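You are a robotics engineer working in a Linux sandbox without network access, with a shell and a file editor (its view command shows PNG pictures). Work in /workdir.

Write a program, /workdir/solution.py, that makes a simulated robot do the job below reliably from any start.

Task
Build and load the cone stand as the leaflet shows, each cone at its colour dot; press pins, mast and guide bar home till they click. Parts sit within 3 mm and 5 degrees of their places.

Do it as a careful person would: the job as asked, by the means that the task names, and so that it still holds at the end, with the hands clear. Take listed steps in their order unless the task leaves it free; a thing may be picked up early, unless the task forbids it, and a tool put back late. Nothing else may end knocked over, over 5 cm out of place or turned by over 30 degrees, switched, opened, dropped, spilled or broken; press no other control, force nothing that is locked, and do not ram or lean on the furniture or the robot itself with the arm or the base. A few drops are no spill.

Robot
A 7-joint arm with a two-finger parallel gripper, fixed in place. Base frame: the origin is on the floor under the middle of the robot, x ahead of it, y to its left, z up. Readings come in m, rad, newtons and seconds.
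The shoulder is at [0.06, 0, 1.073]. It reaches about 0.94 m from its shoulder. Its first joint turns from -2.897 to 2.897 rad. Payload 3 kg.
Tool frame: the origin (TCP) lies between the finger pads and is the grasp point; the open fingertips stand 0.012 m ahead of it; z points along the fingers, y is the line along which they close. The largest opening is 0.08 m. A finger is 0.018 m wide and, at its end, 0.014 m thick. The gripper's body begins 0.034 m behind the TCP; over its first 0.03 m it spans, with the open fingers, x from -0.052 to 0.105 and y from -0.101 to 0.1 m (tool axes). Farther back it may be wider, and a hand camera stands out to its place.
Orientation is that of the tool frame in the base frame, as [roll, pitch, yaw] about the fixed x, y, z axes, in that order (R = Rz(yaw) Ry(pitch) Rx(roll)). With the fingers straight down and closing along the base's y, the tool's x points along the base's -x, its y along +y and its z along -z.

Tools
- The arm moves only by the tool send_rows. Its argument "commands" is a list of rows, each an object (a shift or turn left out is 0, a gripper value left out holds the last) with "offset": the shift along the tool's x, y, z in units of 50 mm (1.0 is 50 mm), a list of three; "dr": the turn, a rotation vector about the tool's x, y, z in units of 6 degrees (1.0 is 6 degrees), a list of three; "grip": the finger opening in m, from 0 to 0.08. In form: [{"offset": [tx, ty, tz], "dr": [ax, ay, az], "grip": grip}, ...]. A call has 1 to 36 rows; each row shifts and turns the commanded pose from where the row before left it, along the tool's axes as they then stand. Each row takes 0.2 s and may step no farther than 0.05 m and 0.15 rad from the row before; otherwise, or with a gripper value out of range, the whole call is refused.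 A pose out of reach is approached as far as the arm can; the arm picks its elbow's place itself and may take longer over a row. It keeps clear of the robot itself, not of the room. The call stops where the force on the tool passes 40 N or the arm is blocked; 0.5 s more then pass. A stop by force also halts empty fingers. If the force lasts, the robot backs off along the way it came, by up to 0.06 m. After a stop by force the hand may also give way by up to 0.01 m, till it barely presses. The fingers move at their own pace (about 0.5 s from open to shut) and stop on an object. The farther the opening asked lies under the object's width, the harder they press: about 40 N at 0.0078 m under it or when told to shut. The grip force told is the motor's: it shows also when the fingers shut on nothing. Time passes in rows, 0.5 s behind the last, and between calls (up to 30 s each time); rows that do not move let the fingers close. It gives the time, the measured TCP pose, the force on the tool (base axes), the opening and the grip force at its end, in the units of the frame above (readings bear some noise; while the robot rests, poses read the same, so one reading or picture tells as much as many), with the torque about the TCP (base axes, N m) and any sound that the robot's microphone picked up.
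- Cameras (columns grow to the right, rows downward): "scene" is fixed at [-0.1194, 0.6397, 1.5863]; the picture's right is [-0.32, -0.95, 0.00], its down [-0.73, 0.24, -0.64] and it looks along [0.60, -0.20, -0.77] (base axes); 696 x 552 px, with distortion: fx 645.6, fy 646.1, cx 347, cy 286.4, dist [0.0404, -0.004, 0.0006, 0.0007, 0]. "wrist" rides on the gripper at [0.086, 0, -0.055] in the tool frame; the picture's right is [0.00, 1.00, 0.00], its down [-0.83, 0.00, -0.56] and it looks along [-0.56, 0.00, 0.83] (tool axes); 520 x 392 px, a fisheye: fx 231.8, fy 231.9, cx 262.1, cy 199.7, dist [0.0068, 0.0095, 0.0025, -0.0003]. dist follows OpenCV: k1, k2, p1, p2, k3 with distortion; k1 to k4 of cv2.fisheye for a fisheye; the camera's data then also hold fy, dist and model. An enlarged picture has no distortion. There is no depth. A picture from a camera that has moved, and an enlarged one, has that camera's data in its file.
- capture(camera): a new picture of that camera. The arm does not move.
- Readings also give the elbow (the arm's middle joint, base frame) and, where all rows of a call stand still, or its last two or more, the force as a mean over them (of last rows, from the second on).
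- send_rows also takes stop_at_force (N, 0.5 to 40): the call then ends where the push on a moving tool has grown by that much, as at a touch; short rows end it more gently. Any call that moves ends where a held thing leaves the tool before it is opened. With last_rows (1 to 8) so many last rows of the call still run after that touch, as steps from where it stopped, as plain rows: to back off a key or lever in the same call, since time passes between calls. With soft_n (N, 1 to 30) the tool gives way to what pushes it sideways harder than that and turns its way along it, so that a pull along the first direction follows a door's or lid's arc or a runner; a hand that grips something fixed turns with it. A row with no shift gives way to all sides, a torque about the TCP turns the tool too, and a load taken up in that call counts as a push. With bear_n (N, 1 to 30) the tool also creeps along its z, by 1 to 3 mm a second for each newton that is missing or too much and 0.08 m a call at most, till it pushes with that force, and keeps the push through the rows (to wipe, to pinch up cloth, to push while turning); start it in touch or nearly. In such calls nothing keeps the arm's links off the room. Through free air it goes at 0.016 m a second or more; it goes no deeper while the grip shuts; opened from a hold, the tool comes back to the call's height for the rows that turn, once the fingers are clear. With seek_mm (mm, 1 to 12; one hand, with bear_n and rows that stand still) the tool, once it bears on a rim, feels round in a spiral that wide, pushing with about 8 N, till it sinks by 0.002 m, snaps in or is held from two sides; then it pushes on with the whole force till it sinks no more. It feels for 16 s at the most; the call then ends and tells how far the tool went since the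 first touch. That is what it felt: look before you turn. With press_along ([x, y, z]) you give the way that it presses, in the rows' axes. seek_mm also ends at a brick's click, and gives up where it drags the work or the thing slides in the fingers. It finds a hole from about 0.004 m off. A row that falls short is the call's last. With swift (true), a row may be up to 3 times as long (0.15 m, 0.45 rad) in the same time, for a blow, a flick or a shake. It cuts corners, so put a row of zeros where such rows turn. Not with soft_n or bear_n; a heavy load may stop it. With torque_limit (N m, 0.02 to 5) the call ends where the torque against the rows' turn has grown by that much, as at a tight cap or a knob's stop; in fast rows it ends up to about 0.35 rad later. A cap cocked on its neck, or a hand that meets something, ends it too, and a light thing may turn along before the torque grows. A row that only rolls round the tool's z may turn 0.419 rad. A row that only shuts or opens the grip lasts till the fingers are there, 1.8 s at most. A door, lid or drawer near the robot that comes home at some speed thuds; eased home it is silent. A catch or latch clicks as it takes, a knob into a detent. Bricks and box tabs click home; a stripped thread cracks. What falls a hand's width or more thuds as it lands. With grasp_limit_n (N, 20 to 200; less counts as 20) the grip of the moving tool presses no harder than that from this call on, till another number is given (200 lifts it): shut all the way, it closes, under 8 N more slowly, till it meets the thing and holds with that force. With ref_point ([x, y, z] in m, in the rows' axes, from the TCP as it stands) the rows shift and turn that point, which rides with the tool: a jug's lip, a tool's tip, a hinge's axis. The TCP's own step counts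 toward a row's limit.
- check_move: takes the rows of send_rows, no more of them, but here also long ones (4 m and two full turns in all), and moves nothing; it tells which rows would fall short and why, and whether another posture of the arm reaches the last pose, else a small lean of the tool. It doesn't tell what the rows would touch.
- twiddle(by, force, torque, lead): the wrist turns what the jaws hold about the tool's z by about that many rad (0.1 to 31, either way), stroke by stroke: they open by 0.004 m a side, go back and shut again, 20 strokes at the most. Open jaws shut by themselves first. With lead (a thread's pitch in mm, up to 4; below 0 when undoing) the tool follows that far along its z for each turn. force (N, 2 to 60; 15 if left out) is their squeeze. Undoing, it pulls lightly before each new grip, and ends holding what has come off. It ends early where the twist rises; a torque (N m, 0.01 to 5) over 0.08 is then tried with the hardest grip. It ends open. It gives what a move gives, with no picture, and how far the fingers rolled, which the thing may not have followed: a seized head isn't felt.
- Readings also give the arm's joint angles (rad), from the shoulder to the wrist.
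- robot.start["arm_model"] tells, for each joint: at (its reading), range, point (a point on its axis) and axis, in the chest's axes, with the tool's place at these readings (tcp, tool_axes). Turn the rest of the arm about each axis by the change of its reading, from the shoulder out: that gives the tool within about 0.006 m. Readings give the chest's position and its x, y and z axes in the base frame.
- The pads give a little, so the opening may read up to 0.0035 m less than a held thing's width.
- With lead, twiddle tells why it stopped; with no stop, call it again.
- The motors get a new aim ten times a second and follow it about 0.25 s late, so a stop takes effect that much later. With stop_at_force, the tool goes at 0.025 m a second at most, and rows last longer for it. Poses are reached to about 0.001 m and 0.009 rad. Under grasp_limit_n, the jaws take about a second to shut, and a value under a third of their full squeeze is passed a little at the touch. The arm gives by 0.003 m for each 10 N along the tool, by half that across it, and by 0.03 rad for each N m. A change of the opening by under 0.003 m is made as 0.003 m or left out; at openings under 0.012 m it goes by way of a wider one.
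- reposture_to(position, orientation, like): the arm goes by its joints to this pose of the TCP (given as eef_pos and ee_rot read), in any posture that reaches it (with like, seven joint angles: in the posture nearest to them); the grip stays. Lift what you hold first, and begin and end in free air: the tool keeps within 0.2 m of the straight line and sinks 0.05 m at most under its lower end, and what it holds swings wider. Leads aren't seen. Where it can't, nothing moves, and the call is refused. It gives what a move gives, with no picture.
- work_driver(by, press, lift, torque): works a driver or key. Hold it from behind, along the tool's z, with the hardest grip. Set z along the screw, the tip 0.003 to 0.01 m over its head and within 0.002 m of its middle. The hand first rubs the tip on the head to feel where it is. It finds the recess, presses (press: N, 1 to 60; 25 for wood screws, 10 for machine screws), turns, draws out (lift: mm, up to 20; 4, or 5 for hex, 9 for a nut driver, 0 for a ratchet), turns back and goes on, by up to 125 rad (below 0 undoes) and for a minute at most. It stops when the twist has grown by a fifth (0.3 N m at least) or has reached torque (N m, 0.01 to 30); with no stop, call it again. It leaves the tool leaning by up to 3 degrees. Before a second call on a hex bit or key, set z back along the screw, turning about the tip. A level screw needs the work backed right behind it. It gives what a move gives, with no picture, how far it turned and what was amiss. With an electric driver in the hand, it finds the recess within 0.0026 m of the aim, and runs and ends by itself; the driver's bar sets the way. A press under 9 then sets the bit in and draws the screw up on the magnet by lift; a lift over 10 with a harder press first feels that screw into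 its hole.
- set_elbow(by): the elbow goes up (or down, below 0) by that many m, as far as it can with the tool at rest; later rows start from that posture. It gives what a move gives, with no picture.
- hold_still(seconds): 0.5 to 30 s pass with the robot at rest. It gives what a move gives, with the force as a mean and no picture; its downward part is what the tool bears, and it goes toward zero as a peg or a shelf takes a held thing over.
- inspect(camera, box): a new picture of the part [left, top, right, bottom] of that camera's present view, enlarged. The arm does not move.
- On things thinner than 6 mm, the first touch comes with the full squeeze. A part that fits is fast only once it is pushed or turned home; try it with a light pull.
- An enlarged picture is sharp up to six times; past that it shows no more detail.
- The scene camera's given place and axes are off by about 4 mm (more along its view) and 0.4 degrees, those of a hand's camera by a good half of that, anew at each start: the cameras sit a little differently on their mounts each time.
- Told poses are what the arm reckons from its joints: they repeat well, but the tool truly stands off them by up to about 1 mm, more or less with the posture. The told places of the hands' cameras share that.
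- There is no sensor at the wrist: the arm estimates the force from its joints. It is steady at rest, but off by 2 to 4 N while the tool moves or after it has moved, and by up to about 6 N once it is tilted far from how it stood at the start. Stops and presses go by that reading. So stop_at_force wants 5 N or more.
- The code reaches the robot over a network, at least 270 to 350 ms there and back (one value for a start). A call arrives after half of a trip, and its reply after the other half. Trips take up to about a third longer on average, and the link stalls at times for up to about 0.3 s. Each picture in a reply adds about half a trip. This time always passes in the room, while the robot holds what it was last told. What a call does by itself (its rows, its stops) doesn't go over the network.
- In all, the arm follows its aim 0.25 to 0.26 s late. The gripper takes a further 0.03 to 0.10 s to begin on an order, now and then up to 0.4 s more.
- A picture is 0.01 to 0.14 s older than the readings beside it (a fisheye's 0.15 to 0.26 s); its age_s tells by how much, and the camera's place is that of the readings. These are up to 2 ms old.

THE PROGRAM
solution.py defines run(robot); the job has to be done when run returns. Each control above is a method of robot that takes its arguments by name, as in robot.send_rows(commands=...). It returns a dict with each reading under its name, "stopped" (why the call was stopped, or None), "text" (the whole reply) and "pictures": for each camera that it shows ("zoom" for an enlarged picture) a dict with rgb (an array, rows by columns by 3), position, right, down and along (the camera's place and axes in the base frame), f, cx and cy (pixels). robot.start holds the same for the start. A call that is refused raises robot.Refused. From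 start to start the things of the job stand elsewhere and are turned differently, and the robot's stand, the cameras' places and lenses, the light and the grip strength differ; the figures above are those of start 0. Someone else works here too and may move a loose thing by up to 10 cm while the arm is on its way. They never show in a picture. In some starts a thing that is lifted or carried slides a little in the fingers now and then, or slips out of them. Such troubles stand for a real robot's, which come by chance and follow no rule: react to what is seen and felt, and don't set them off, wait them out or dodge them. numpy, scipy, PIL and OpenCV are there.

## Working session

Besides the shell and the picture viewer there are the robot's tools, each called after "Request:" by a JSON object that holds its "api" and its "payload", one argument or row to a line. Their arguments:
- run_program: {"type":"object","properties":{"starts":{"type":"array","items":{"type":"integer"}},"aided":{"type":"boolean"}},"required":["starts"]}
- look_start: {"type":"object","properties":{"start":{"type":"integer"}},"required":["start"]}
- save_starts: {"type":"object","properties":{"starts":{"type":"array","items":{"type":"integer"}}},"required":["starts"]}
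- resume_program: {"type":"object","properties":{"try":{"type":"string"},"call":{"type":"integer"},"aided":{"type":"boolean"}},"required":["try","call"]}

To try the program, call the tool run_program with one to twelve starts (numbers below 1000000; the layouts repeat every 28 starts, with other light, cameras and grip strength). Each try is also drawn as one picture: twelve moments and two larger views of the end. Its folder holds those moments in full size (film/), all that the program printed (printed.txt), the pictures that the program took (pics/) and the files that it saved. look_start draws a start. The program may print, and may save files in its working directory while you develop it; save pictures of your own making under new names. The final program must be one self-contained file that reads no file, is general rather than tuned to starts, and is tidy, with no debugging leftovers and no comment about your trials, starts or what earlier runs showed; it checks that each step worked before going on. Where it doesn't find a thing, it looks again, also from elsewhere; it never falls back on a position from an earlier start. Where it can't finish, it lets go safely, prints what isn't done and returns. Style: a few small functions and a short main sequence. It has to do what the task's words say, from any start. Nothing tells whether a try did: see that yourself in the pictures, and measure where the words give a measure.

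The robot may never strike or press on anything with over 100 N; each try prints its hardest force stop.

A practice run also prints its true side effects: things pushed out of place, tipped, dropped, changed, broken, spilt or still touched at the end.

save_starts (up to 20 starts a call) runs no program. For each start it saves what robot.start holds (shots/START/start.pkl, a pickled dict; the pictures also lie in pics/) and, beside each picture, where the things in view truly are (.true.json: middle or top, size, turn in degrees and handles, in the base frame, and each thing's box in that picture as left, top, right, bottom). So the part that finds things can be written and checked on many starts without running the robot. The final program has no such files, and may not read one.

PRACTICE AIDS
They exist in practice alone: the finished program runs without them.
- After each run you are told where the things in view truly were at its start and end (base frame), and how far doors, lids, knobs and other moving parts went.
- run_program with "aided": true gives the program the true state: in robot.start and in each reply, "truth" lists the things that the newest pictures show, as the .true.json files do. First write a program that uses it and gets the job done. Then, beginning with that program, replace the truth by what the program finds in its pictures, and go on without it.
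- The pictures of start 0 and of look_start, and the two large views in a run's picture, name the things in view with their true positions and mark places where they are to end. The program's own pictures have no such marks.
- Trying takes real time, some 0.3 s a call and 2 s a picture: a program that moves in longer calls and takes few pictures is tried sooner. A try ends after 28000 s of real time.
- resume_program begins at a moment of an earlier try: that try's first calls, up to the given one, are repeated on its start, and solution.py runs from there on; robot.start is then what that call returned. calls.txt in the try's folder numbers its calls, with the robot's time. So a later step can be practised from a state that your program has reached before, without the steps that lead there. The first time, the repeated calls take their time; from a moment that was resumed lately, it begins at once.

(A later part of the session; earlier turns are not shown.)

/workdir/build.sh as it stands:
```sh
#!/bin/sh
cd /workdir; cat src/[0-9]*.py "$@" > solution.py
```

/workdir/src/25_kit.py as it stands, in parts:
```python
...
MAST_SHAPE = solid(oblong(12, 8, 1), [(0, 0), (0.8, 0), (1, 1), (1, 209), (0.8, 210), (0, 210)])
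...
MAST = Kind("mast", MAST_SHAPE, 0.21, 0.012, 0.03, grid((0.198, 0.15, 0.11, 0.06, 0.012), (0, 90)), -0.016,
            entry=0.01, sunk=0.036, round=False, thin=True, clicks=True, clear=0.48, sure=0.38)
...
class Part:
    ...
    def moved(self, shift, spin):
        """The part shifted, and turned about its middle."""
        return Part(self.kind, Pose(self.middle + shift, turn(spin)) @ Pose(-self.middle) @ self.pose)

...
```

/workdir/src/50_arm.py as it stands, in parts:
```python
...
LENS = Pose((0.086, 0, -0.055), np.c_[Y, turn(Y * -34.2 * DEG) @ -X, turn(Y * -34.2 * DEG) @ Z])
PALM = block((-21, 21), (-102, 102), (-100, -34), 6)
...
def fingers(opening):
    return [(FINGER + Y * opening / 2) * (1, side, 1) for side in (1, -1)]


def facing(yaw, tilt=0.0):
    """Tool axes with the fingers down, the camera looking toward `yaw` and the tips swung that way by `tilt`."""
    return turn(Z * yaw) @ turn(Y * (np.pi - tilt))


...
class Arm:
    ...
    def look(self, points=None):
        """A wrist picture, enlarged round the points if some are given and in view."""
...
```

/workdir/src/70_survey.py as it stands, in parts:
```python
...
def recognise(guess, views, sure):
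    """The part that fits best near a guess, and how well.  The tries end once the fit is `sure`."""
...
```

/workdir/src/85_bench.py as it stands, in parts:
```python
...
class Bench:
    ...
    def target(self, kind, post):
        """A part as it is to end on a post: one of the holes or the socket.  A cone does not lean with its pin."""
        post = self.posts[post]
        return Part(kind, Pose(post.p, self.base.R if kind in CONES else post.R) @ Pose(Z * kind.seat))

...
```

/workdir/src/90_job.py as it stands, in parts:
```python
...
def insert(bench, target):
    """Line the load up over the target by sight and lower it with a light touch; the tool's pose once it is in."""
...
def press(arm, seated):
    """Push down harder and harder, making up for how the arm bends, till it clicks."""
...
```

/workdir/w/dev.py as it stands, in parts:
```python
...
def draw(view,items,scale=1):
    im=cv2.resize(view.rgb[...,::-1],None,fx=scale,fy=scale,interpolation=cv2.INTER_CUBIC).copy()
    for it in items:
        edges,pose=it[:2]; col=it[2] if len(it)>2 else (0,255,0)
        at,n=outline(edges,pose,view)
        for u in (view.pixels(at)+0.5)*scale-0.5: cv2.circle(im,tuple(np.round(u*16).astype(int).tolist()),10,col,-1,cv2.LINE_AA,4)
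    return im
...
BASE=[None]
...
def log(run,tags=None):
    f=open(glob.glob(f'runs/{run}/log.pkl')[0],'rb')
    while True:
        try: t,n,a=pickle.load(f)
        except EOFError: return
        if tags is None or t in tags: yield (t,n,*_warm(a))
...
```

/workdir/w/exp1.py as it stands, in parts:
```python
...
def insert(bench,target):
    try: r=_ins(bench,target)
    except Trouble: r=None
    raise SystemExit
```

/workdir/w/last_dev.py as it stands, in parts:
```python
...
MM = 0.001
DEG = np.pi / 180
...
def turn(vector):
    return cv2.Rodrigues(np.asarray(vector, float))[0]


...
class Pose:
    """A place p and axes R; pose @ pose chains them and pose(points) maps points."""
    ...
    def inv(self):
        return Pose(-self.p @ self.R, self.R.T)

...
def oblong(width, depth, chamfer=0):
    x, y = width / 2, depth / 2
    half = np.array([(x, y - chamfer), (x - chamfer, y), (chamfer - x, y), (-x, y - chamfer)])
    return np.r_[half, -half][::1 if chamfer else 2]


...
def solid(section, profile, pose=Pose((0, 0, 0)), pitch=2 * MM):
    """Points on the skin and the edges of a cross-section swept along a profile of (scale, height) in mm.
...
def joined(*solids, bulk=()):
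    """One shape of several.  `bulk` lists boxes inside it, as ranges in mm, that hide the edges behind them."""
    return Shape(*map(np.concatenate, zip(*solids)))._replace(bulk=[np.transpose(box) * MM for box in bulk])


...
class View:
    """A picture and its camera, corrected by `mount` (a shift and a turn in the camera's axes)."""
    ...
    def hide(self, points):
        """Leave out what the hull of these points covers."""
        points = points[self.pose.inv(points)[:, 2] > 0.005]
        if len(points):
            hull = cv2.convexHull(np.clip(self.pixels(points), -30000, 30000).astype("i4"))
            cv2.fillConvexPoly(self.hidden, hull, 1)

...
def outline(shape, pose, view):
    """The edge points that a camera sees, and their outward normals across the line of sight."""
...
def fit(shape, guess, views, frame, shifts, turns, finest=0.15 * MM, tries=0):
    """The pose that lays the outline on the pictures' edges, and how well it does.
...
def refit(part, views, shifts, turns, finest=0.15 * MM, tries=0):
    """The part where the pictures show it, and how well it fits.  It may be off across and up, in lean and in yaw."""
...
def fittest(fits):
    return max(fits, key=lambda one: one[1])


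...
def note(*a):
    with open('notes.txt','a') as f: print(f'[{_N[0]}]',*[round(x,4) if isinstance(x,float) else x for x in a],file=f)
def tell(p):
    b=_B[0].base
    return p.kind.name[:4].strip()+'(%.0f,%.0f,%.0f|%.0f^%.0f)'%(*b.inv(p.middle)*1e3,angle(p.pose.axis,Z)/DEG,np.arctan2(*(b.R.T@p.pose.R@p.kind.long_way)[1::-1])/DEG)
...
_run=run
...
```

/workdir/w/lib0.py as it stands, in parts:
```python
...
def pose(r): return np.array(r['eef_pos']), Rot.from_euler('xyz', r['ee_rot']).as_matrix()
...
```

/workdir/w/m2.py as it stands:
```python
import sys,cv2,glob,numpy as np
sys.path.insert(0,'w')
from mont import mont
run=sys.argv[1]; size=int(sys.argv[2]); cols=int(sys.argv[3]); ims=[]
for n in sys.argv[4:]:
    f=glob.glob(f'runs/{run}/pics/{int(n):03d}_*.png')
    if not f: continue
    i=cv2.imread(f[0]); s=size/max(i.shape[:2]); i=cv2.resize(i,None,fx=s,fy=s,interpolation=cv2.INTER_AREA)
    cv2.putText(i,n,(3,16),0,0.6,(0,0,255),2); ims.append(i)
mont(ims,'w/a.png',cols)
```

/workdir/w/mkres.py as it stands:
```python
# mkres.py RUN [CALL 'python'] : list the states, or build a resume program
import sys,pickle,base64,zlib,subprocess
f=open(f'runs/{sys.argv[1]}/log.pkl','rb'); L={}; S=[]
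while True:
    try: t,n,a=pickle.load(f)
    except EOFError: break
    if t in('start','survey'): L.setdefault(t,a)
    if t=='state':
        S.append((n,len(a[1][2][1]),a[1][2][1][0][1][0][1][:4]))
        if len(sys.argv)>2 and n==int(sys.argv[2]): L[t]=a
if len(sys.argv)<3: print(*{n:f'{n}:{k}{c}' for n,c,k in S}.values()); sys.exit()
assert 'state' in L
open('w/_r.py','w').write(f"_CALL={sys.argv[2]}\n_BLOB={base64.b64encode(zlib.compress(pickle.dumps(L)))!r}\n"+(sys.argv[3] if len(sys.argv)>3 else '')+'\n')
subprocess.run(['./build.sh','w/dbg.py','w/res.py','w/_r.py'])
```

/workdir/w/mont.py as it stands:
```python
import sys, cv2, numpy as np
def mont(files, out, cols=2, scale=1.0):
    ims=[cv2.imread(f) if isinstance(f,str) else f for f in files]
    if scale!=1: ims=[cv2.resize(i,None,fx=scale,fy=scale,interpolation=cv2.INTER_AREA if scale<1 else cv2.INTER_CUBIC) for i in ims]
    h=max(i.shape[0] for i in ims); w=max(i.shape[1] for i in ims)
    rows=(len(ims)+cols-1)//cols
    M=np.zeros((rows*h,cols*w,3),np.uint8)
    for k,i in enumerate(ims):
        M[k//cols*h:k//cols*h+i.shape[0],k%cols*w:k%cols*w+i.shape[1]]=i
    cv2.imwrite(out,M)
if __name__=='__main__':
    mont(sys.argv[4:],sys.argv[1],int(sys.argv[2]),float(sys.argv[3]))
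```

```bash
cd /workdir; cat w/res.py; python3 w/mkres.py 052_start199; python3 w/mkres.py 052_start197; sed -n '395,640p' runs/051_start197/calls.txt | awk '{printf "%s:%s:%s ", $1,$2,substr($4,1,4)}'; echo; sed -n '325,395p' runs/051_start197/calls.txt | awk '{printf "%s:%s:%s ", $1,$2,substr($4,1,4)}'
```

```text
def _warm(x):
    t,d=x
    if t=='view':
        v=View.__new__(View); v.__dict__.update(d); v.told=Pose(*d['told']); v.pose=Pose(*d['pose']); v.rgb=cv2.imdecode(d['rgb'],1); v.hidden=np.unpackbits(d['hidden'])[:d['shape'][0]*d['shape'][1]].reshape(d['shape']); v.blurs={}; return v
    if t=='pose': return Pose(*d)
    if t=='part': return Part({k.name:k for k in COUNTS}[d[0]],Pose(*d[1:]))
    if t=='list': return [_warm(y) for y in d]
    return d
def _jobs(b,fitted,jobs):
    K={k.name:k for k in COUNTS}; b.fitted={(p.kind,min(range(5),key=lambda i:np.linalg.norm(b.target(p.kind,i).middle-p.middle))):p for p in fitted}
    rank=lambda j:[PIN.shape is j[0].shape,j[0] is PAD,j[0] is HOLDER,j[0] in CONES,j[0] is MAST,j[0] is BAR].index(True)
    b.leaflet=sorted(list(b.fitted)+[(K[k],i) for k,i in jobs],key=rank)
def run(robot):
    import base64,zlib
    L={t:_warm(a) for t,a in pickle.loads(zlib.decompress(base64.b64decode(_BLOB))).items()}
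    spy=_Spy(robot); spy.start=L['start'][0]; _N[0]=_CALL; _RNG[0]=np.random.default_rng(_SEED[0]); _LEFT[0]=_MOST
    def restore(b):
        b.loose,fitted,jobs,b.posts,b.arm.mount,b.base,b.stations,b.arm.offset,b.arm.pose,b.arm.clicked,b.suspects=L['state']
        _jobs(b,fitted,jobs); b.furniture=L['start'][1]
        views=L['survey'][0]; b.first_sight=[tints(v,b.base) for v in views]
        keep('survey',views,b.base); keep('start',*L['start'])
        b.arm.reading=robot.start if 'eef_pos' in robot.start else spy.hold_still(seconds=0.5)
        _HOOK(b)
    Bench.take_stock=restore
    try: _run(spy)
    except Exception: print(traceback.format_exc()[-900:])
def _HOOK(b): pass
18:pin18 35:pin17 93:pin17 112:pin16 130:pin15 147:felt14 163:felt13 176:felt12 189:felt11 207:hold10 223:hold9 237:hold8 253:hold7 269:purp6 330:purp6 351:purp6 365:yell5 381:yell4 394:red 3 407:mast2 431:guid1 457:guid1
18:pin18 37:pin17 55:pin16 76:pin15 93:felt14 110:felt13 123:felt12 148:felt11 164:hold10 177:hold9 190:hold8 204:hold7 220:purp6 240:purp6 253:yell5 267:yell4 283:red 3 298:mast2 326:guid1 349:guid1
395:738.4:insp 396:738.8:insp 397:742.4:send 398:742.7:insp 399:743.1:insp 400:743.6:insp 401:744.0:insp 402:744.5:insp 403:747.7:send 404:747.9:insp 405:748.4:insp 406:748.8:insp 407:749.3:insp 408:749.7:insp 409:752.9:send 410:753.2:insp 411:753.6:insp 412:754.1:insp 413:754.5:insp 414:754.9:insp 415:758.3:send 416:758.6:insp 417:759.1:insp 418:759.5:insp 419:759.9:insp 420:760.4:insp 421:764.2:send 422:766.2:repo 423:771.2:send 424:771.5:insp 425:772.0:insp 426:772.4:insp 427:772.9:insp 428:773.3:capt 429:807.0:send 430:807.3:insp 431:808.7:send 432:809.9:send 433:811.1:send 434:812.3:send 435:814.9:send 436:819.3:send 437:820.5:send 438:827.4:send 439:827.6:capt 440:831.2:send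 441:831.5:capt 442:834.7:send 443:835.0:capt 444:838.2:send 445:838.5:capt 446:841.9:send 447:842.2:capt 448:846.0:send 449:847.9:repo 450:852.9:send 451:853.2:capt 452:866.4:send 453:866.7:insp 454:867.1:insp 455:867.5:insp 456:868.0:insp 457:868.4:insp 458:872.0:send 459:872.3:insp 460:872.8:insp 461:873.2:insp 462:873.7:insp 463:874.1:insp 464:877.3:send 465:877.6:insp 466:878.1:insp 467:878.5:insp 468:879.0:insp 469:879.4:insp 470:882.6:send 471:882.9:insp 472:883.4:insp 473:883.8:insp 474:884.4:insp 475:884.8:insp 476:888.2:send 477:888.5:insp 478:888.9:insp 479:889.4:insp 480:889.8:insp 481:890.3:insp 482:894.9:send 483:895.1:insp 484:895.6:insp 485:896.0:insp 486:896.7:insp 487:897.1:insp 488:934.2:send 489:934.5:capt 490:938.1:send 491:938.4:capt 492:941.6:send 493:941.9:capt 494:945.1:send 495:945.4:capt 496:948.2:send 497:950.5:repo 498:954.1:send 499:954.4:capt 500:959.0:send 501:959.3:capt 502:971.7:send 503:972.0:insp 504:972.4:insp 505:972.8:insp 506:976.4:send 507:976.7:insp 508:977.2:insp 509:977.6:insp 510:980.8:send 511:981.1:insp 512:981.5:insp 513:982.0:insp 514:985.2:send 515:985.5:insp 516:985.9:insp 517:986.3:insp 518:989.7:send 519:990.0:insp 520:990.5:insp 521:990.9:insp 522:995.5:send 523:995.8:insp 524:996.2:insp 525:996.7:capt 526:1033.8:send 527:1034.1:capt 528:1037.7:send 529:1038.0:capt 530:1041.2:send 531:1041.5:capt 532:1044.7:send 533:1045.0:capt 534:1047.8:send 535:1049.9:repo 536:1053.5:send 537:1053.8:capt 538:1058.4:send 539:1058.7:capt 540:1069.7:send 541:1069.9:insp 542:1070.4:insp 543:1070.8:insp 544:1074.4:send 545:1074.7:insp 546:1075.1:insp 547:1075.6:insp 548:1078.8:send 549:1079.1:insp 550:1079.5:insp 551:1080.0:insp 552:1083.2:send 553:1083.4:insp 554:1083.9:insp 555:1084.3:insp 556:1087.7:send 557:1088.0:insp 558:1088.4:insp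 559:1088.9:insp 560:1093.5:send 561:1093.8:insp 562:1094.2:insp 563:1094.6:capt 564:1131.8:send 565:1132.1:capt 566:1135.7:send 567:1136.0:capt 568:1139.2:send 569:1139.5:capt 570:1142.6:send 571:1142.9:capt 572:1145.7:send 573:1147.9:repo 574:1151.6:send 575:1151.9:capt 576:1156.5:send 577:1156.8:capt 578:1170.7:send 579:1171.0:insp 580:1171.4:insp 581:1171.8:insp 582:1175.5:send 583:1175.7:insp 584:1176.2:insp 585:1176.6:insp 586:1179.8:send 587:1180.1:insp 588:1180.5:insp 589:1181.0:insp 590:1184.2:send 591:1184.5:insp 592:1184.9:insp 593:1185.3:insp 594:1188.7:send 595:1189.0:insp 596:1189.5:insp 597:1189.9:insp 598:1194.5:send 599:1194.8:insp 600:1195.2:insp 601:1195.7:insp 602:1232.8:send 603:1233.1:capt 604:1236.7:send 605:1237.0:capt 606:1240.2:send 607:1240.5:capt 608:1243.9:send 609:1244.2:capt 610:1247.0:send 611:1249.2:repo 612:1252.9:send 613:1253.2:capt 614:1257.8:send 615:1258.1:capt 616:1269.8:send 617:1270.1:insp 618:1270.5:insp 619:1271.0:insp 620:1274.6:send 621:1274.9:insp 622:1275.3:insp 623:1275.8:insp 624:1279.0:send 625:1279.2:insp 626:1279.7:insp 627:1280.1:insp 628:1283.3:send 629:1283.6:insp 630:1284.0:insp 631:1284.5:insp 632:1287.9:send 633:1288.2:insp 634:1288.6:insp 635:1289.1:insp 636:1293.7:send 637:1294.0:insp 638:1294.4:insp 639:1294.8:insp 640:1330.0:send 
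325:593.9:insp 326:595.8:send 327:596.9:send 328:598.1:send 329:600.6:send 330:601.9:send 331:603.1:send 332:604.3:send 333:605.5:send 334:606.7:send 335:608.5:send 336:610.2:send 337:612.0:send 338:612.3:insp 339:615.0:send 340:615.3:insp 341:615.7:insp 342:622.2:send 343:622.5:insp 344:622.9:insp 345:626.7:send 346:627.0:insp 347:627.4:insp 348:630.8:send 349:637.2:send 350:637.5:insp 351:638.0:insp 352:641.8:send 353:642.1:insp 354:642.6:insp 355:646.0:send 356:661.9:send 357:664.9:send 358:666.7:send 359:674.8:send 360:675.1:insp 361:675.5:insp 362:677.4:send 363:678.5:send 364:680.6:send 365:681.8:send 366:683.0:send 367:684.2:send 368:685.4:send 369:686.5:send 370:687.8:send 371:689.0:send 372:690.1:send 373:691.2:send 374:692.4:send 375:694.2:send 376:696.0:send 377:697.5:send 378:697.8:insp 379:705.5:send 380:705.8:capt 381:709.3:send 382:709.6:capt 383:712.8:send 384:713.1:capt 385:716.3:send 386:716.6:capt 387:720.0:send 388:720.3:capt 389:724.9:send 390:725.2:capt 391:736.8:send 392:737.1:insp 393:737.5:insp 394:738.0:insp 395:738.4:insp 
```

```bash
cd /workdir; ls runs/051_start197/pics/*.png | sed 's/.*\///' | tr '\n' ' ' | grep -o "3[5-9][0-9]_[a-z]*\|4[0-4][0-9]_[a-z]*" | tr '\n' ' '
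```

```text
350_zoom 359_zoom 363_zoom 364_zoom 370_zoom 371_zoom 384_zoom 386_zoom 387_zoom 389_zoom 390_zoom 393_zoom 394_zoom 397_zoom 398_zoom 400_zoom 401_zoom 408_zoom 409_zoom 427_zoom 429_wrist 431_wrist 433_wrist 435_wrist 437_wrist 439_wrist 442_zoom 443_zoom 444_zoom 445_zoom 446_zoom 448_zoom 449_zoom 
```

```bash
cd /workdir; python3 w/m2.py 051_start197 500 3 389 390 393 394 400 401 408 409 427
```

```text
(no output)
```

View /workdir/w/a.png

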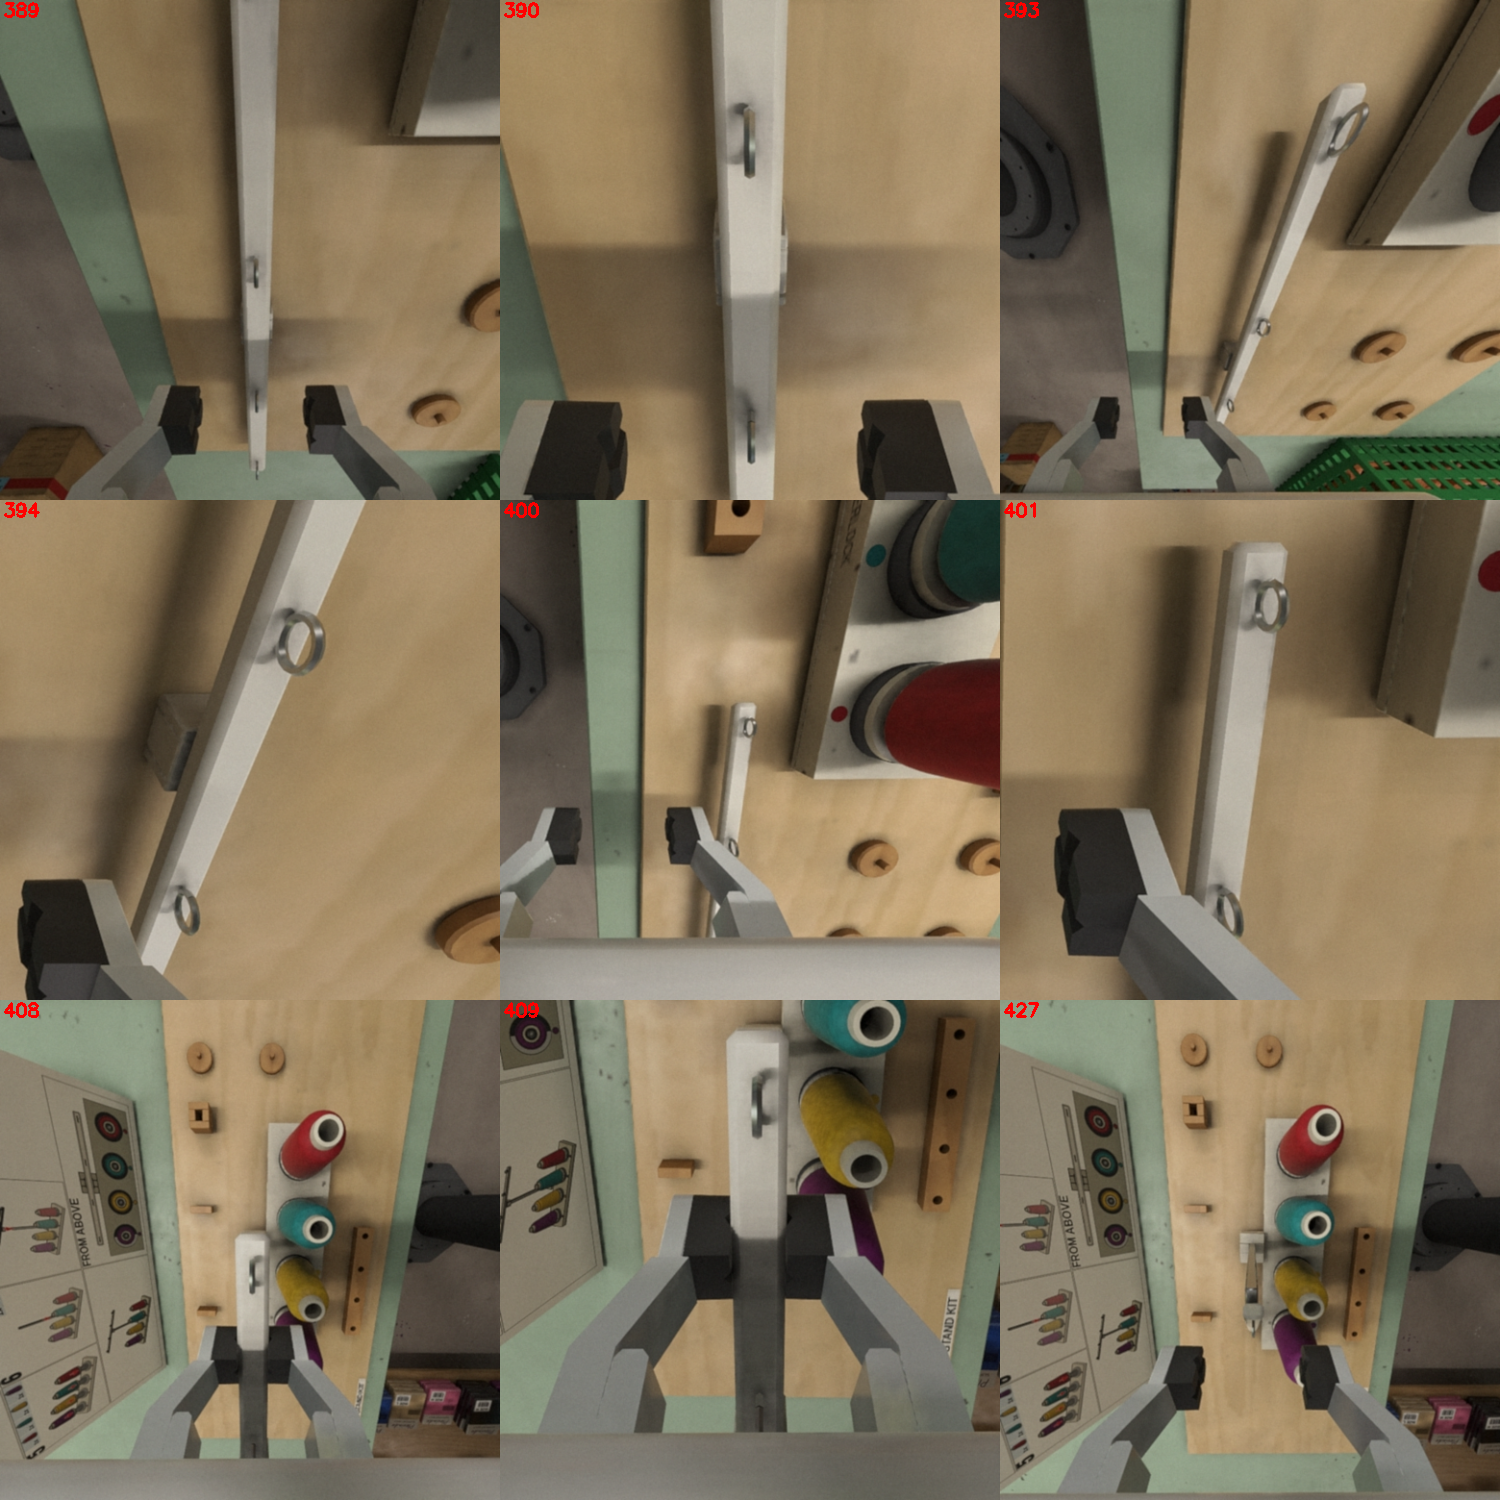

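```bash
cd /workdir; cat > w/t90.py <<'E'
exec(open('w/dev.py').read())
def state(run,n):
    for t,m,*a in log(run,['state']):
        if m>=n: return a
def load_view(run,n,mount,opening):
    f=glob.glob(f'runs/{run}/pics/{n:03d}_*.png')[0]; d=json.load(open(f[:-4]+'.json')); d['rgb']=cv2.imread(f)[...,::-1].copy()
    v=View(d,mount); tool=v.told@LENS.inv
    for body in [PALM,*fingers(opening)]: v.hide(tool(body))
    return v,tool
if __name__=='__main__':
    loose,fitted,jobs,posts,mount,base,*_=state('052_start199',407); BASE[0]=base
    ims=[]
    for a in (456,466,471):
        V=[load_view('051_start199',n,mount,0.008) for n in (a,a+1)]; tool=V[0][1]; V=[v for v,_ in V]
        print('tool',base.inv(tool.p)*1e3,Rotation.from_matrix(base.R.T@tool.R@facing(np.pi).T).as_rotvec()/DEG)
        R=[]
        for dz in (-12,-8,-4,0,4,8):
            load=Pose(Z*(0.198+dz*MM),turn(Y*np.pi)); pose=tool@load
            p,q=fit(MAST_SHAPE,pose,V,tool,(1.5,.5,3),(.3,2.5,.5),tries=8)
            R.append((p,q)); l=tool.inv@p
            print('  ',dz,round(q,3),'foot',base.inv(p.p)*1e3,'in tool',l.p*1e3,'top',l(Z*.21)*1e3)
        p=fittest(R)[0]
        ims+=[draw(v,[(MAST_SHAPE,p)]) for v in V]
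    mont(ims,'w/a.png',3)
E
python3 w/t90.py
```

```text
tool [ -1.3679  57.9833 228.5454] [-0.0587  0.0405 -0.0552]
   -12 0.562 foot [ 0.8637 57.6073 36.2077] in tool [  2.3679   0.1769 192.3363] top [ -0.0991   0.1241 -17.6492]
   -8 0.562 foot [ 1.1944 57.5797 37.9826] in tool [  2.6973   0.206  190.5613] top [  0.2572   0.0909 -19.4245]
   -4 0.562 foot [ 0.8623 57.6089 36.1509] in tool [  2.3665   0.1752 192.3932] top [ -0.2551   0.1225 -17.5904]
   0 0.573 foot [-1.1098 57.6162 29.7421] in tool [  0.399    0.1632 198.8033] top [  0.1041   0.0659 -11.1965]
   4 0.572 foot [-1.0087 57.576  29.8514] in tool [  0.5001   0.2035 198.694 ] top [  0.0664   0.1226 -11.3055]
   8 0.555 foot [-2.3593 57.5695 25.5075] in tool [ -0.8475   0.2068 203.0389] top [ 1.0026  0.0801 -6.9529]
tool [ -0.1402  57.8485 223.7208] [0.2247 0.0258 1.0164]
   -12 0.582 foot [ 1.6711 57.3243 33.9253] in tool [  1.8807   1.3013 189.7912] top [ -0.285    0.0746 -20.1941]
   -8 0.581 foot [ 1.574  57.3133 33.027 ] in tool [  1.7837   1.3141 190.6895] top [ -1.3273   0.0526 -19.2837]
   -4 0.601 foot [-0.6577 57.2481 25.8232] in tool [ -0.4458   1.368  197.894 ] top [  0.8105   0.1167 -12.0985]
   0 0.598 foot [-0.6573 57.2426 26.1437] in tool [ -0.4456   1.3722 197.5735] top [  1.476    0.1189 -12.414 ]
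   4 0.594 foot [-0.7137 57.256  25.5495] in tool [ -0.5015   1.3602 198.1678] top [  0.0439   0.1398 -11.828 ]
   8 0.577 foot [-2.1074 57.2373 21.0673] in tool [ -1.8934   1.3717 202.6505] top [ 0.9965  0.1289 -7.326 ]
tool [  0.2502  57.7172 221.592 ] [0.3197 0.2709 0.1745]
   -12 0.543 foot [ 1.8058 58.3719 33.8144] in tool [  2.4439   0.399  187.7689] top [ -0.5965   0.1002 -22.2089]
   -8 0.548 foot [ 0.5604 58.4174 29.7531] in tool [  1.2179   0.3725 191.8363] top [ -0.2159   0.1188 -18.1587]
   -4 0.56 foot [-0.6666 58.4633 25.8416] in tool [  0.0095   0.3447 195.7537] top [ -0.1676   0.0742 -14.2461]
   0 0.576 foot [-1.3178 58.4064 23.9623] in tool [ -0.633    0.4101 197.6357] top [  1.0905   0.1172 -12.3571]
   4 0.57 foot [-1.4209 58.4314 23.4422] in tool [ -0.7336   0.3877 198.1564] top [ -0.4503   0.1098 -11.8432]
   8 0.556 foot [-2.814  58.4376 19.0471] in tool [ -2.1059   0.4018 202.558 ] top [ 0.6807  0.1393 -7.4233]
```

View /workdir/w/a.png

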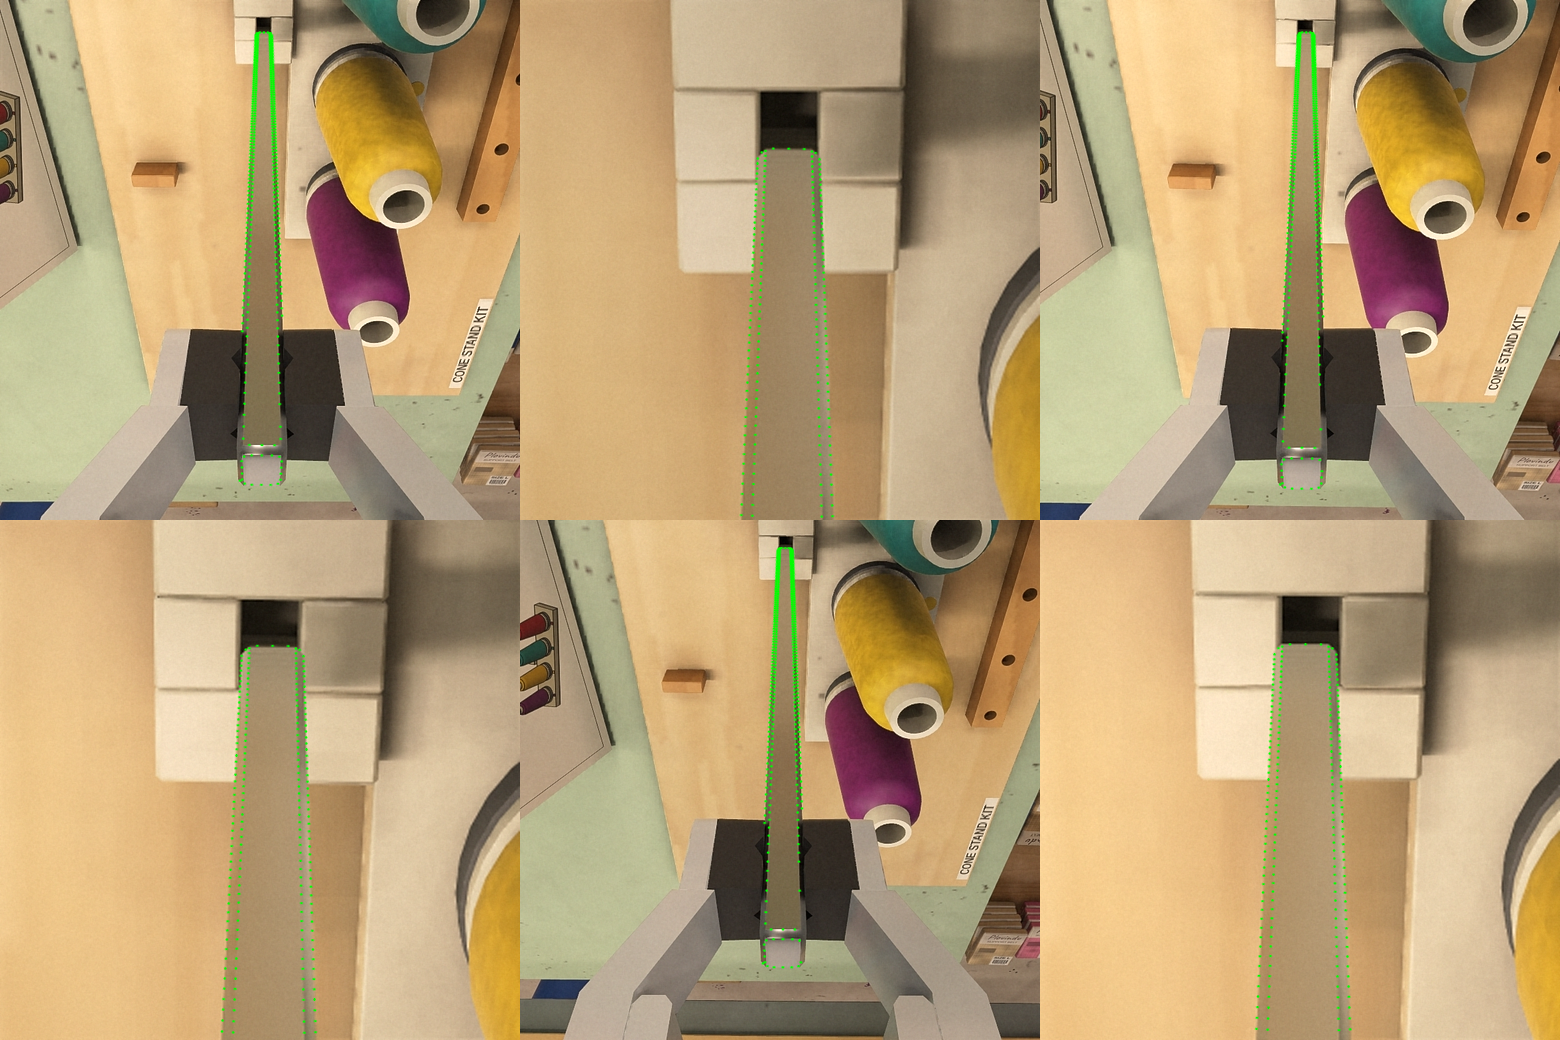

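```bash
cd /workdir; cat > w/t91.py <<'E'
exec(open('w/t90.py').read().split("if __name__")[0])
sec=oblong(12,8,1)
def shape(pitch,shaft):
    return joined(solid(sec,[(0,0),(0.8,0),(1,1),(1,2),(1,3)],pitch=pitch*MM),solid(sec,[(1,1),(1,2),(1,208),(1,209)],pitch=shaft*MM),solid(sec,[(1,207),(1,208),(1,209),(0.8,210),(0,210)],pitch=pitch*MM))
loose,fitted,jobs,posts,mount,base,*_=state('052_start199',407); BASE[0]=base
for name,S in (('old',MAST_SHAPE),('0.5/4',shape(0.5,4)),('0.3/4',shape(0.3,4))):
  print(name,len(S.at))
  for a in (456,466,471):
    V=[load_view('051_start199',n,mount,0.008) for n in (a,a+1)]; tool=V[0][1]; V=[v for v,_ in V]
    out=[]
    for dz in (-12,-8,-4,0,4,8):
        load=Pose(Z*(0.198+dz*MM),turn(Y*np.pi)); pose=tool@load
        p,q=fit(S,pose,V,tool,(1.5,.5,3),(.3,2.5,.5),tries=8); l=tool.inv@p
        out.append('%.2f(%.1f,%.1f)'%(q,l.p[0]*1e3,l.p[2]*1e3))
    print('  ',*out)
E
python3 w/t91.py; grep -h -A4 "PICK mast" runs/04[2-9]*/notes.txt runs/05*/notes.txt | grep "hand q" | cut -c1-110
```

```text
old 924
   0.56(2.4,192.3) 0.56(2.7,190.6) 0.56(2.4,192.4) 0.57(0.4,198.8) 0.57(0.5,198.7) 0.55(-0.8,203.0)
   0.58(1.9,189.8) 0.58(1.8,190.7) 0.60(-0.4,197.9) 0.60(-0.4,197.6) 0.59(-0.5,198.2) 0.58(-1.9,202.7)
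   0.54(2.4,187.8) 0.55(1.2,191.8) 0.56(0.0,195.8) 0.58(-0.6,197.6) 0.57(-0.7,198.2) 0.56(-2.1,202.6)
0.5/4 972
   0.55(3.4,189.3) 0.55(3.4,189.5) 0.56(0.5,198.7) 0.57(0.4,198.9) 0.57(0.6,198.2) 0.57(0.4,199.0)
   0.56(2.5,188.5) 0.57(2.4,188.9) 0.55(1.8,191.1) 0.58(-0.6,198.4) 0.59(-0.7,198.9) 0.52(-2.7,205.0)
   0.54(3.6,184.9) 0.52(2.7,187.5) 0.57(-0.7,198.1) 0.58(-0.6,197.6) 0.58(-0.7,197.9) 0.52(-2.6,203.7)
0.3/4 1332
   0.55(3.5,189.2) 0.55(3.4,189.4) 0.58(0.5,198.5) 0.58(0.5,198.7) 0.58(0.5,198.5) 0.54(7.6,200.1)
   0.56(2.4,188.7) 0.56(2.4,188.9) 0.59(-0.6,198.2) 0.59(-0.5,197.9) 0.59(-0.8,199.0) 0.59(-0.8,199.1)
   0.54(4.0,183.3) 0.51(2.6,187.7) 0.58(-0.8,198.1) 0.59(-0.6,197.7) 0.59(-0.7,197.8) 0.51(-2.2,202.7)
[341] hand q 0.54 0.54 [ 0.1 -0.  -0. ] [ 0.2  0.1 -0. ] [0.  0.  0.2] 0.0118 31.6
[294] hand q 0.52 0.52 [0.1 0.  0.5] [-0.2  0.5  0.5] [-0.2 -0.1  0.1] 0.0081 36.3
[272] hand q 0.52 0.52 [ 0.  -0.1 -0.5] [-0.1  0.5 -0.5] [-0.2 -0.   0.3] 0.0082 32.7
[288] hand q 0.46 0.46 [0.1 0.  0.1] [-0.2 -0.7  0.1] [ 0.2 -0.1 -0.1] 0.0081 39.4
[213] hand q 0.84 0.84 [ 2.6 -0.1 -1. ] [ 0.5 -0.3 -4.6] [-0.1 -1.2  0.1] 0.008 31.1
[318] hand q 0.66 0.66 [-0.4 -0.2  0.9] [-0.4 -0.1  1. ] [ 0.  0. -0.] 0.0073 30.6
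[334] hand q 0.55 0.55 [-2.7 -0.1  1.2] [-7.3 -0.3  5.7] [ 0.3 -1.9  0.2] 0.0074 30.9
[354] hand q 0.58 0.58 [ 0.7 -0.2 -0.3] [-0.   0.2 -0.3] [-0.1 -0.2  0.3] 0.008 30.8
[295] hand q 0.50 0.50 [-0.2 -0.  -0.4] [-1.8 -0.2 -0.4] [ 0.  -0.5  0.5] 0.0081 32.3
[305] hand q 0.54 0.54 [ 1.6 -0.1 -0.2] [ 0.4  0.6 -0.2] [-0.2 -0.4  0.2] 0.0081 27.7
[295] hand q 0.56 0.56 [ 0.9 -0.  -0.7] [-0.5 -0.1 -0.7] [ 0.  -0.4 -0.1] 0.0079 27.9
[282] hand q 0.56 0.56 [ 0.6 -0.1 -0. ] [-0.1  0.1 -0. ] [-0.1 -0.2  0.1] 0.0082 43.7
[366] hand q 0.53 0.53 [ 0.1 -0.   0. ] [ 1.   0.1 -0.1] [-0.   0.3 -0. ] 0.0119 40.5
[563] hand q 0.71 0.71 [ 1.1 -0.1 -0.9] [ 1.2 -0.1 -0.8] [-0.3  0.   0.2] 0.0074 35.6
[647] hand q 0.51 0.51 [ 0.1 -0.1 -0.1] [ 0.2 -0.5 -0.1] [ 0.1  0.  -0. ] 0.0081 35.5
[675] hand q 0.52 0.52 [ 1.3 -0.1 -0.4] [ 0.6 -0.5 -0.4] [ 0.1 -0.2 -0.2] 0.0081 36.2
[702] hand q 0.51 0.51 [ 0.2 -0.1 -0.1] [ 0.6 -0.5 -0.1] [ 0.1  0.1 -0.1] 0.0081 36.1
[731] hand q 0.51 0.51 [ 0.8 -0.1 -0. ] [ 0.1 -0.5 -0. ] [ 0.1 -0.2 -0.1] 0.0081 36.2
[758] hand q 0.52 0.52 [ 0.5 -0.1 -0.3] [ 0.6 -0.5 -0.3] [ 0.1  0.  -0.1] 0.0081 35.7
[788] hand q 0.51 0.51 [ 0.3 -0.2 -0.4] [ 0.3 -0.4 -0.4] [ 0.1 -0.  -0.1] 0.0081 35.7
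[818] hand q 0.52 0.52 [-0.  -0.1  0.2] [ 0.5 -0.5  0.1] [ 0.1  0.1 -0.1] 0.0081 36.0
[846] hand q 0.51 0.51 [ 0.2 -0.1 -0.2] [ 0.4 -0.5 -0.2] [ 0.1  0.  -0.1] 0.0081 36.1
[876] hand q 0.52 0.52 [ 0.8 -0.1  0. ] [ 0.5 -0.5  0. ] [ 0.1 -0.1 -0. ] 0.0081 35.6
[906] hand q 0.51 0.51 [ 0.1 -0.1 -0.2] [ 0.3 -0.6 -0.2] [ 0.1  0.  -0.1] 0.0081 35.8
[934] hand q 0.51 0.51 [-0.2 -0.1  0. ] [ 0.3 -0.6  0. ] [0.1 0.1 0.1] 0.0081 36.3
[962] hand q 0.52 0.52 [ 0.1 -0.1  0.4] [-0.1 -0.6  0.4] [ 0.1 -0.1  0. ] 0.0081 36.0
[992] hand q 0.51 0.51 [ 0.8 -0.1 -0.4] [ 0.3 -0.5 -0.4] [ 0.1 -0.2 -0.2] 0.0081 35.5
[1019] hand q 0.51 0.51 [ 1.  -0.1 -0.8] [-0.8 -0.5 -0.8] [ 0.1 -0.5 -0.1] 0.0081 35.6
[1050] hand q 0.51 0.51 [ 0.5 -0.1 -0.3] [ 0.3 -0.5 -0.3] [ 0.1 -0.1  0. ] 0.0081 35.8
[1078] hand q 0.52 0.52 [ 0.9 -0.1 -0.4] [ 0.6 -0.6 -0.4] [ 0.1 -0.1  0. ] 0.0081 36.1
[1146] hand q 0.54 0.54 [ 1.4 -0.1 -0.2] [ 1.4 -0.7  0.5] [-0.3 -0.2 -0.2] 0.0072 36.1
[1162] hand q 0.52 0.52 [ 1.  -0.1 -1.2] [ 1.1 -0.4 -1.3] [-0.2  0.  -0.3] 0.0074 36.1
[415] hand q 0.54 0.54 [ 0.8 -0.  -0.2] [ 0.1  0.9 -0.2] [-0.3 -0.2  0.1] 0.008 39.6
[478] hand q 0.81 0.81 [ 3.   0.9 -2.1] [ 1.7  5.1 -3.7] [ 0.3 -0.6 -1.8] 0.0112 44.8
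[550] hand q 0.39 0.39 [ 0.7 -0.2  5.4] [-12.3  -6.8 -12.2] [ 0.7 -6.4  1.8] 0.011 45.4
[673] hand q 0.35 0.35 [ 6.9 -0.5  8.2] [9.6 0.1 6.5] [-0.1  0.9  0.3] 0.012 44.8
[485] hand q 0.52 0.52 [-0.1 -0.1  0.4] [ 0.2 -0.1  0.3] [-0.   0.1  0. ] 0.012 41.7
[463] hand q 0.47 0.47 [-0.4  0.1 -0.1] [-0.5  0.2 -0.1] [-0. -0.  0.] 0.008 36.9
[478] hand q 0.80 0.80 [ 0.1 -0.4  0.1] [-1.  -1.2 -1.2] [ 0.1 -0.5  0.2] 0.0112 44.7
[675] hand q 0.52 0.52 [ 0.4  0.9 -0.1] [ 0.6  0.4 -0.1] [0.1 0.1 0. ] 0.0081 35.7
[705] hand q 0.83 0.83 [-1.   0.1 -0.8] [-0.2  0.9  0.7] [ 0.5 -1.6  0.6] 0.0081 36.7
[721] hand q 0.55 0.55 [-0.   0.8  0.1] [-0.1  0.7 -0.6] [ 0.   0.2 -0.1] 0.0072 36.1
[737] hand q 0.53 0.53 [ 1.   0.8 -1.6] [ 1.   0.2 -1.5] [ 0.1 -0.  -0.2] 0.0074 35.5
[765] hand q 0.49 0.49 [ 0.6  0.9 -0.8] [-1.   0.1 -0.8] [ 0.2 -0.5 -0.1] 0.0081 35.8
[592] hand q 0.69 0.69 [-0.3  0.4  0.4] [-0.3  0.5  0.4] [ 0.3 -0.1 -0.3] 0.011 45.5
[610] hand q 0.56 0.56 [-0.4  0.3  1.5] [ 0.1 -0.7  1.1] [ 0.3  0.2 -0.1] 0.011 44.7
[643] hand q 0.60 0.60 [ 1.3  0.4 -0.7] [-0.1  0.1 -0.7] [ 0.1 -0.4  0.1] 0.008 45.2
[616] hand q 0.65 0.65 [ 0.8  0.8 -0.6] [ 0.7  0.6 -0.5] [ 0. -0. -0.] 0.0073 36.6
[671] hand q 0.60 0.60 [ 1.3  0.7 -0.5] [ 0.4  0.4 -0.5] [ 0.1 -0.2  0. ] 0.0079 36.8
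[309] hand q 0.51 0.51 [-0.4 -0.2  0.2] [-0.1  0.2  0.1] [-0.   0.1  0.5] 0.0121 41.0
[416] hand q 0.58 0.58 [ 0.4 -0.1  0.3] [-0.4  0.   0.3] [-0.  -0.2  0.1] 0.008 45.0
```

```bash
cd /workdir; cat > w/hook_199.py <<'E'
def _HOOK(b):
    arm=b.arm; mast=[p for p in b.loose if p.kind is MAST][0]; b.loose.remove(mast)
    arm.look(); t=b.target(MAST,4)
    R=max(((arm.pose.inv@t.pose@s).R for s in MAST.spins),key=lambda R:R[0,0])
    b.load=Part(MAST,Pose((1.37*MM,0,198.5*MM),R)); b.origin=arm.pose
    note('load',b.load.pose.R)
    try:
        seated=insert(b,t); press(arm,seated)
    except Trouble as e: note('TROUBLE',e)
    raise SystemExit
E
sed -i 's/    except Exception: print(traceback.format_exc()\[-900:\])\ndef _HOOK//' w/res.py; python3 - <<'E'
s=open('/workdir/w/res.py').read()
s=s.replace("    try: _run(spy)\n","    try: _run(spy)\n    except SystemExit: pass\n") if 'SystemExit' not in s else s
open('/workdir/w/res.py','w').write(s)
E
python3 w/mkres.py 052_start199 407 "$(cat w/hook_199.py)"
```

```text
(no output)
```

Request:
{"api": "resume_program", "payload": {
  "try": "051_start199",
  "call": 405,
  "aided": true
}}

```text
start 199: the program ran to its end; ended at 792 s after 14 calls; force stops 0; side effects: stand mast is still touched; picture: runs/053_start199/film.png
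truly, at the start (base frame, m): felt pad middle [0.704, 0.378, 0.76], turned -45.0 degrees; cone holder middle [0.486, 0.276, 0.769], turned 11.0 degrees; overlock cone middle [0.129, 0.667, 0.804], turned 50.0 degrees; felt pad middle [0.769, 0.313, 0.76], turned -45.0 degrees; cone holder middle [0.584, 0.222, 0.769], turned -120.0 degrees; overlock cone middle [0.302, 0.646, 0.804], turned -48.0 degrees; felt pad middle [0.64, 0.315, 0.76], turned -45.0 degrees; cone holder middle [0.559, 0.295, 0.769], turned 137.0 degrees; overlock cone middle [0.2, 0.535, 0.804], turned 152.0 degrees; felt pad middle [0.705, 0.25, 0.76], turned -45.0 degrees; cone holder middle [0.535, 0.139, 0.765], turned -56.0 degrees; overlock cone middle [0.258, 0.786, 0.804], turned 133.0 degrees; spool pin middle [0.279, 0.477, 0.791], turned -45.0 degrees; spool pin middle [0.315, 0.442, 0.791], turned -45.0 degrees; spool pin middle [0.35, 0.407, 0.791], turned -45.0 degrees; spool pin middle [0.385, 0.371, 0.791], turned -45.0 degrees
truly, at the end (base frame, m): felt pad middle [0.529, 0.37, 0.775], turned -64.0 degrees; overlock cone middle [0.365, 0.538, 0.834], turned 28.0 degrees; felt pad middle [0.474, 0.426, 0.775], turned 27.0 degrees; overlock cone middle [0.419, 0.482, 0.834], turned -20.0 degrees; felt pad middle [0.419, 0.481, 0.775], turned 4.0 degrees; overlock cone middle [0.475, 0.426, 0.834], turned 128.0 degrees; felt pad middle [0.364, 0.536, 0.775], turned 7.0 degrees; overlock cone middle [0.531, 0.371, 0.834], turned 62.0 degrees; guide mast middle [0.487, 0.494, 0.86], turned 135.0 degrees; thread guide bar middle [0.553, 0.22, 0.767], turned 135.0 degrees; cone stand base middle [0.458, 0.465, 0.765], turned -45.0 degrees; cone stand kit board middle [0.456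, 0.463, 0.757], turned -45.0 degrees; cone stand leaflet middle [0.675, 0.658, 0.873], turned -45.0 degrees
```

```bash
cd /workdir; cat runs/053*/notes.txt | cut -c1-220
```

```text
[408] load [[ 1. -0. -0.]
 [-0. -1.  0.]
 [-0. -0. -1.]]
[411] hand q 0.58 0.58 [-0.8 -0.1  0.1] [-0.8  0.2  0.1] [-0.1 -0.   0.1] 0.008 44.6
[416] down 1.3 of 0.0 [1.7 0. ] [-1.7, -0.4, 1.2] False -180 0
[417] press [ 0.6  0.  -0.2] [-1.5, -1.2, 5.9] False
[418] press [ 0.8  0.1 -0.3] [-1.1, 0.3, 10.0] False
[419] press [ 0.3  0.3 -0.4] [-0.5, -0.4, 15.6] False
[420]   HEARD snap
[420] press [-0.3  0.2 -1.2] [-2.8, -0.9, 19.1] True
```

```bash
cd /workdir; cat > w/t92.py <<'E'
exec(open('w/t90.py').read().split("if __name__")[0])
loose,fitted,jobs,posts,mount,base,*_=state('052_start197',326); BASE[0]=base
bar=loose[0]; print(tell(bar))
def shown(p,V): return sum(len(outline(p.kind.shape,p.pose,v)[0]) for v in V)
for pics in ((389,390,393,394),(397,398,400,401)):
    V=[load_view('051_start197',n,mount,0.039)[0] for n in pics]
    for d in (0,-39,39,-78,78):
        p,q=refit(bar.moved(bar.along*d*MM,np.zeros(3)),V,(4,4),(2,2),tries=6)
        print(d,tell(p),round(q,3),shown(p,V),round(refit(p,V,(4,4),(1,6),0.4*MM)[1],3))
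    t=time.time(); p,q=recognise(bar,V,0.5); print('rec',tell(p),q,time.time()-t)
E
python3 w/t92.py
```

```text
guid(241,-91,-1|0^-0)
0 guid(240,-91,-1|0^-0) 0.412 1647 0.377
-39 guid(206,-91,-1|0^-0) 0.246 1481 0.369
39 guid(281,-91,-1|1^-0) 0.227 1478 0.273
-78 guid(162,-90,-1|0^-0) 0.425 1281 0.581
78 guid(318,-91,-1|1^-0) 0.397 1323 0.588
rec guid(240,-91,-1|1^-0) 0.6008431169917678 1.554274559020996
0 guid(240,-91,-1|0^-0) 0.42 1006 0.615
-39 guid(207,-90,-1|2^-0) 0.196 1152 0.289
39 guid(270,-90,-2|2^0) 0.216 764 0.363
-78 guid(162,-90,-2|1^-0) 0.276 1485 0.419
78 guid(318,-90,-1|1^0) 0.327 290 0.49
rec guid(240,-91,-1|1^-0) 0.6132124300616216 0.08422207832336426
```

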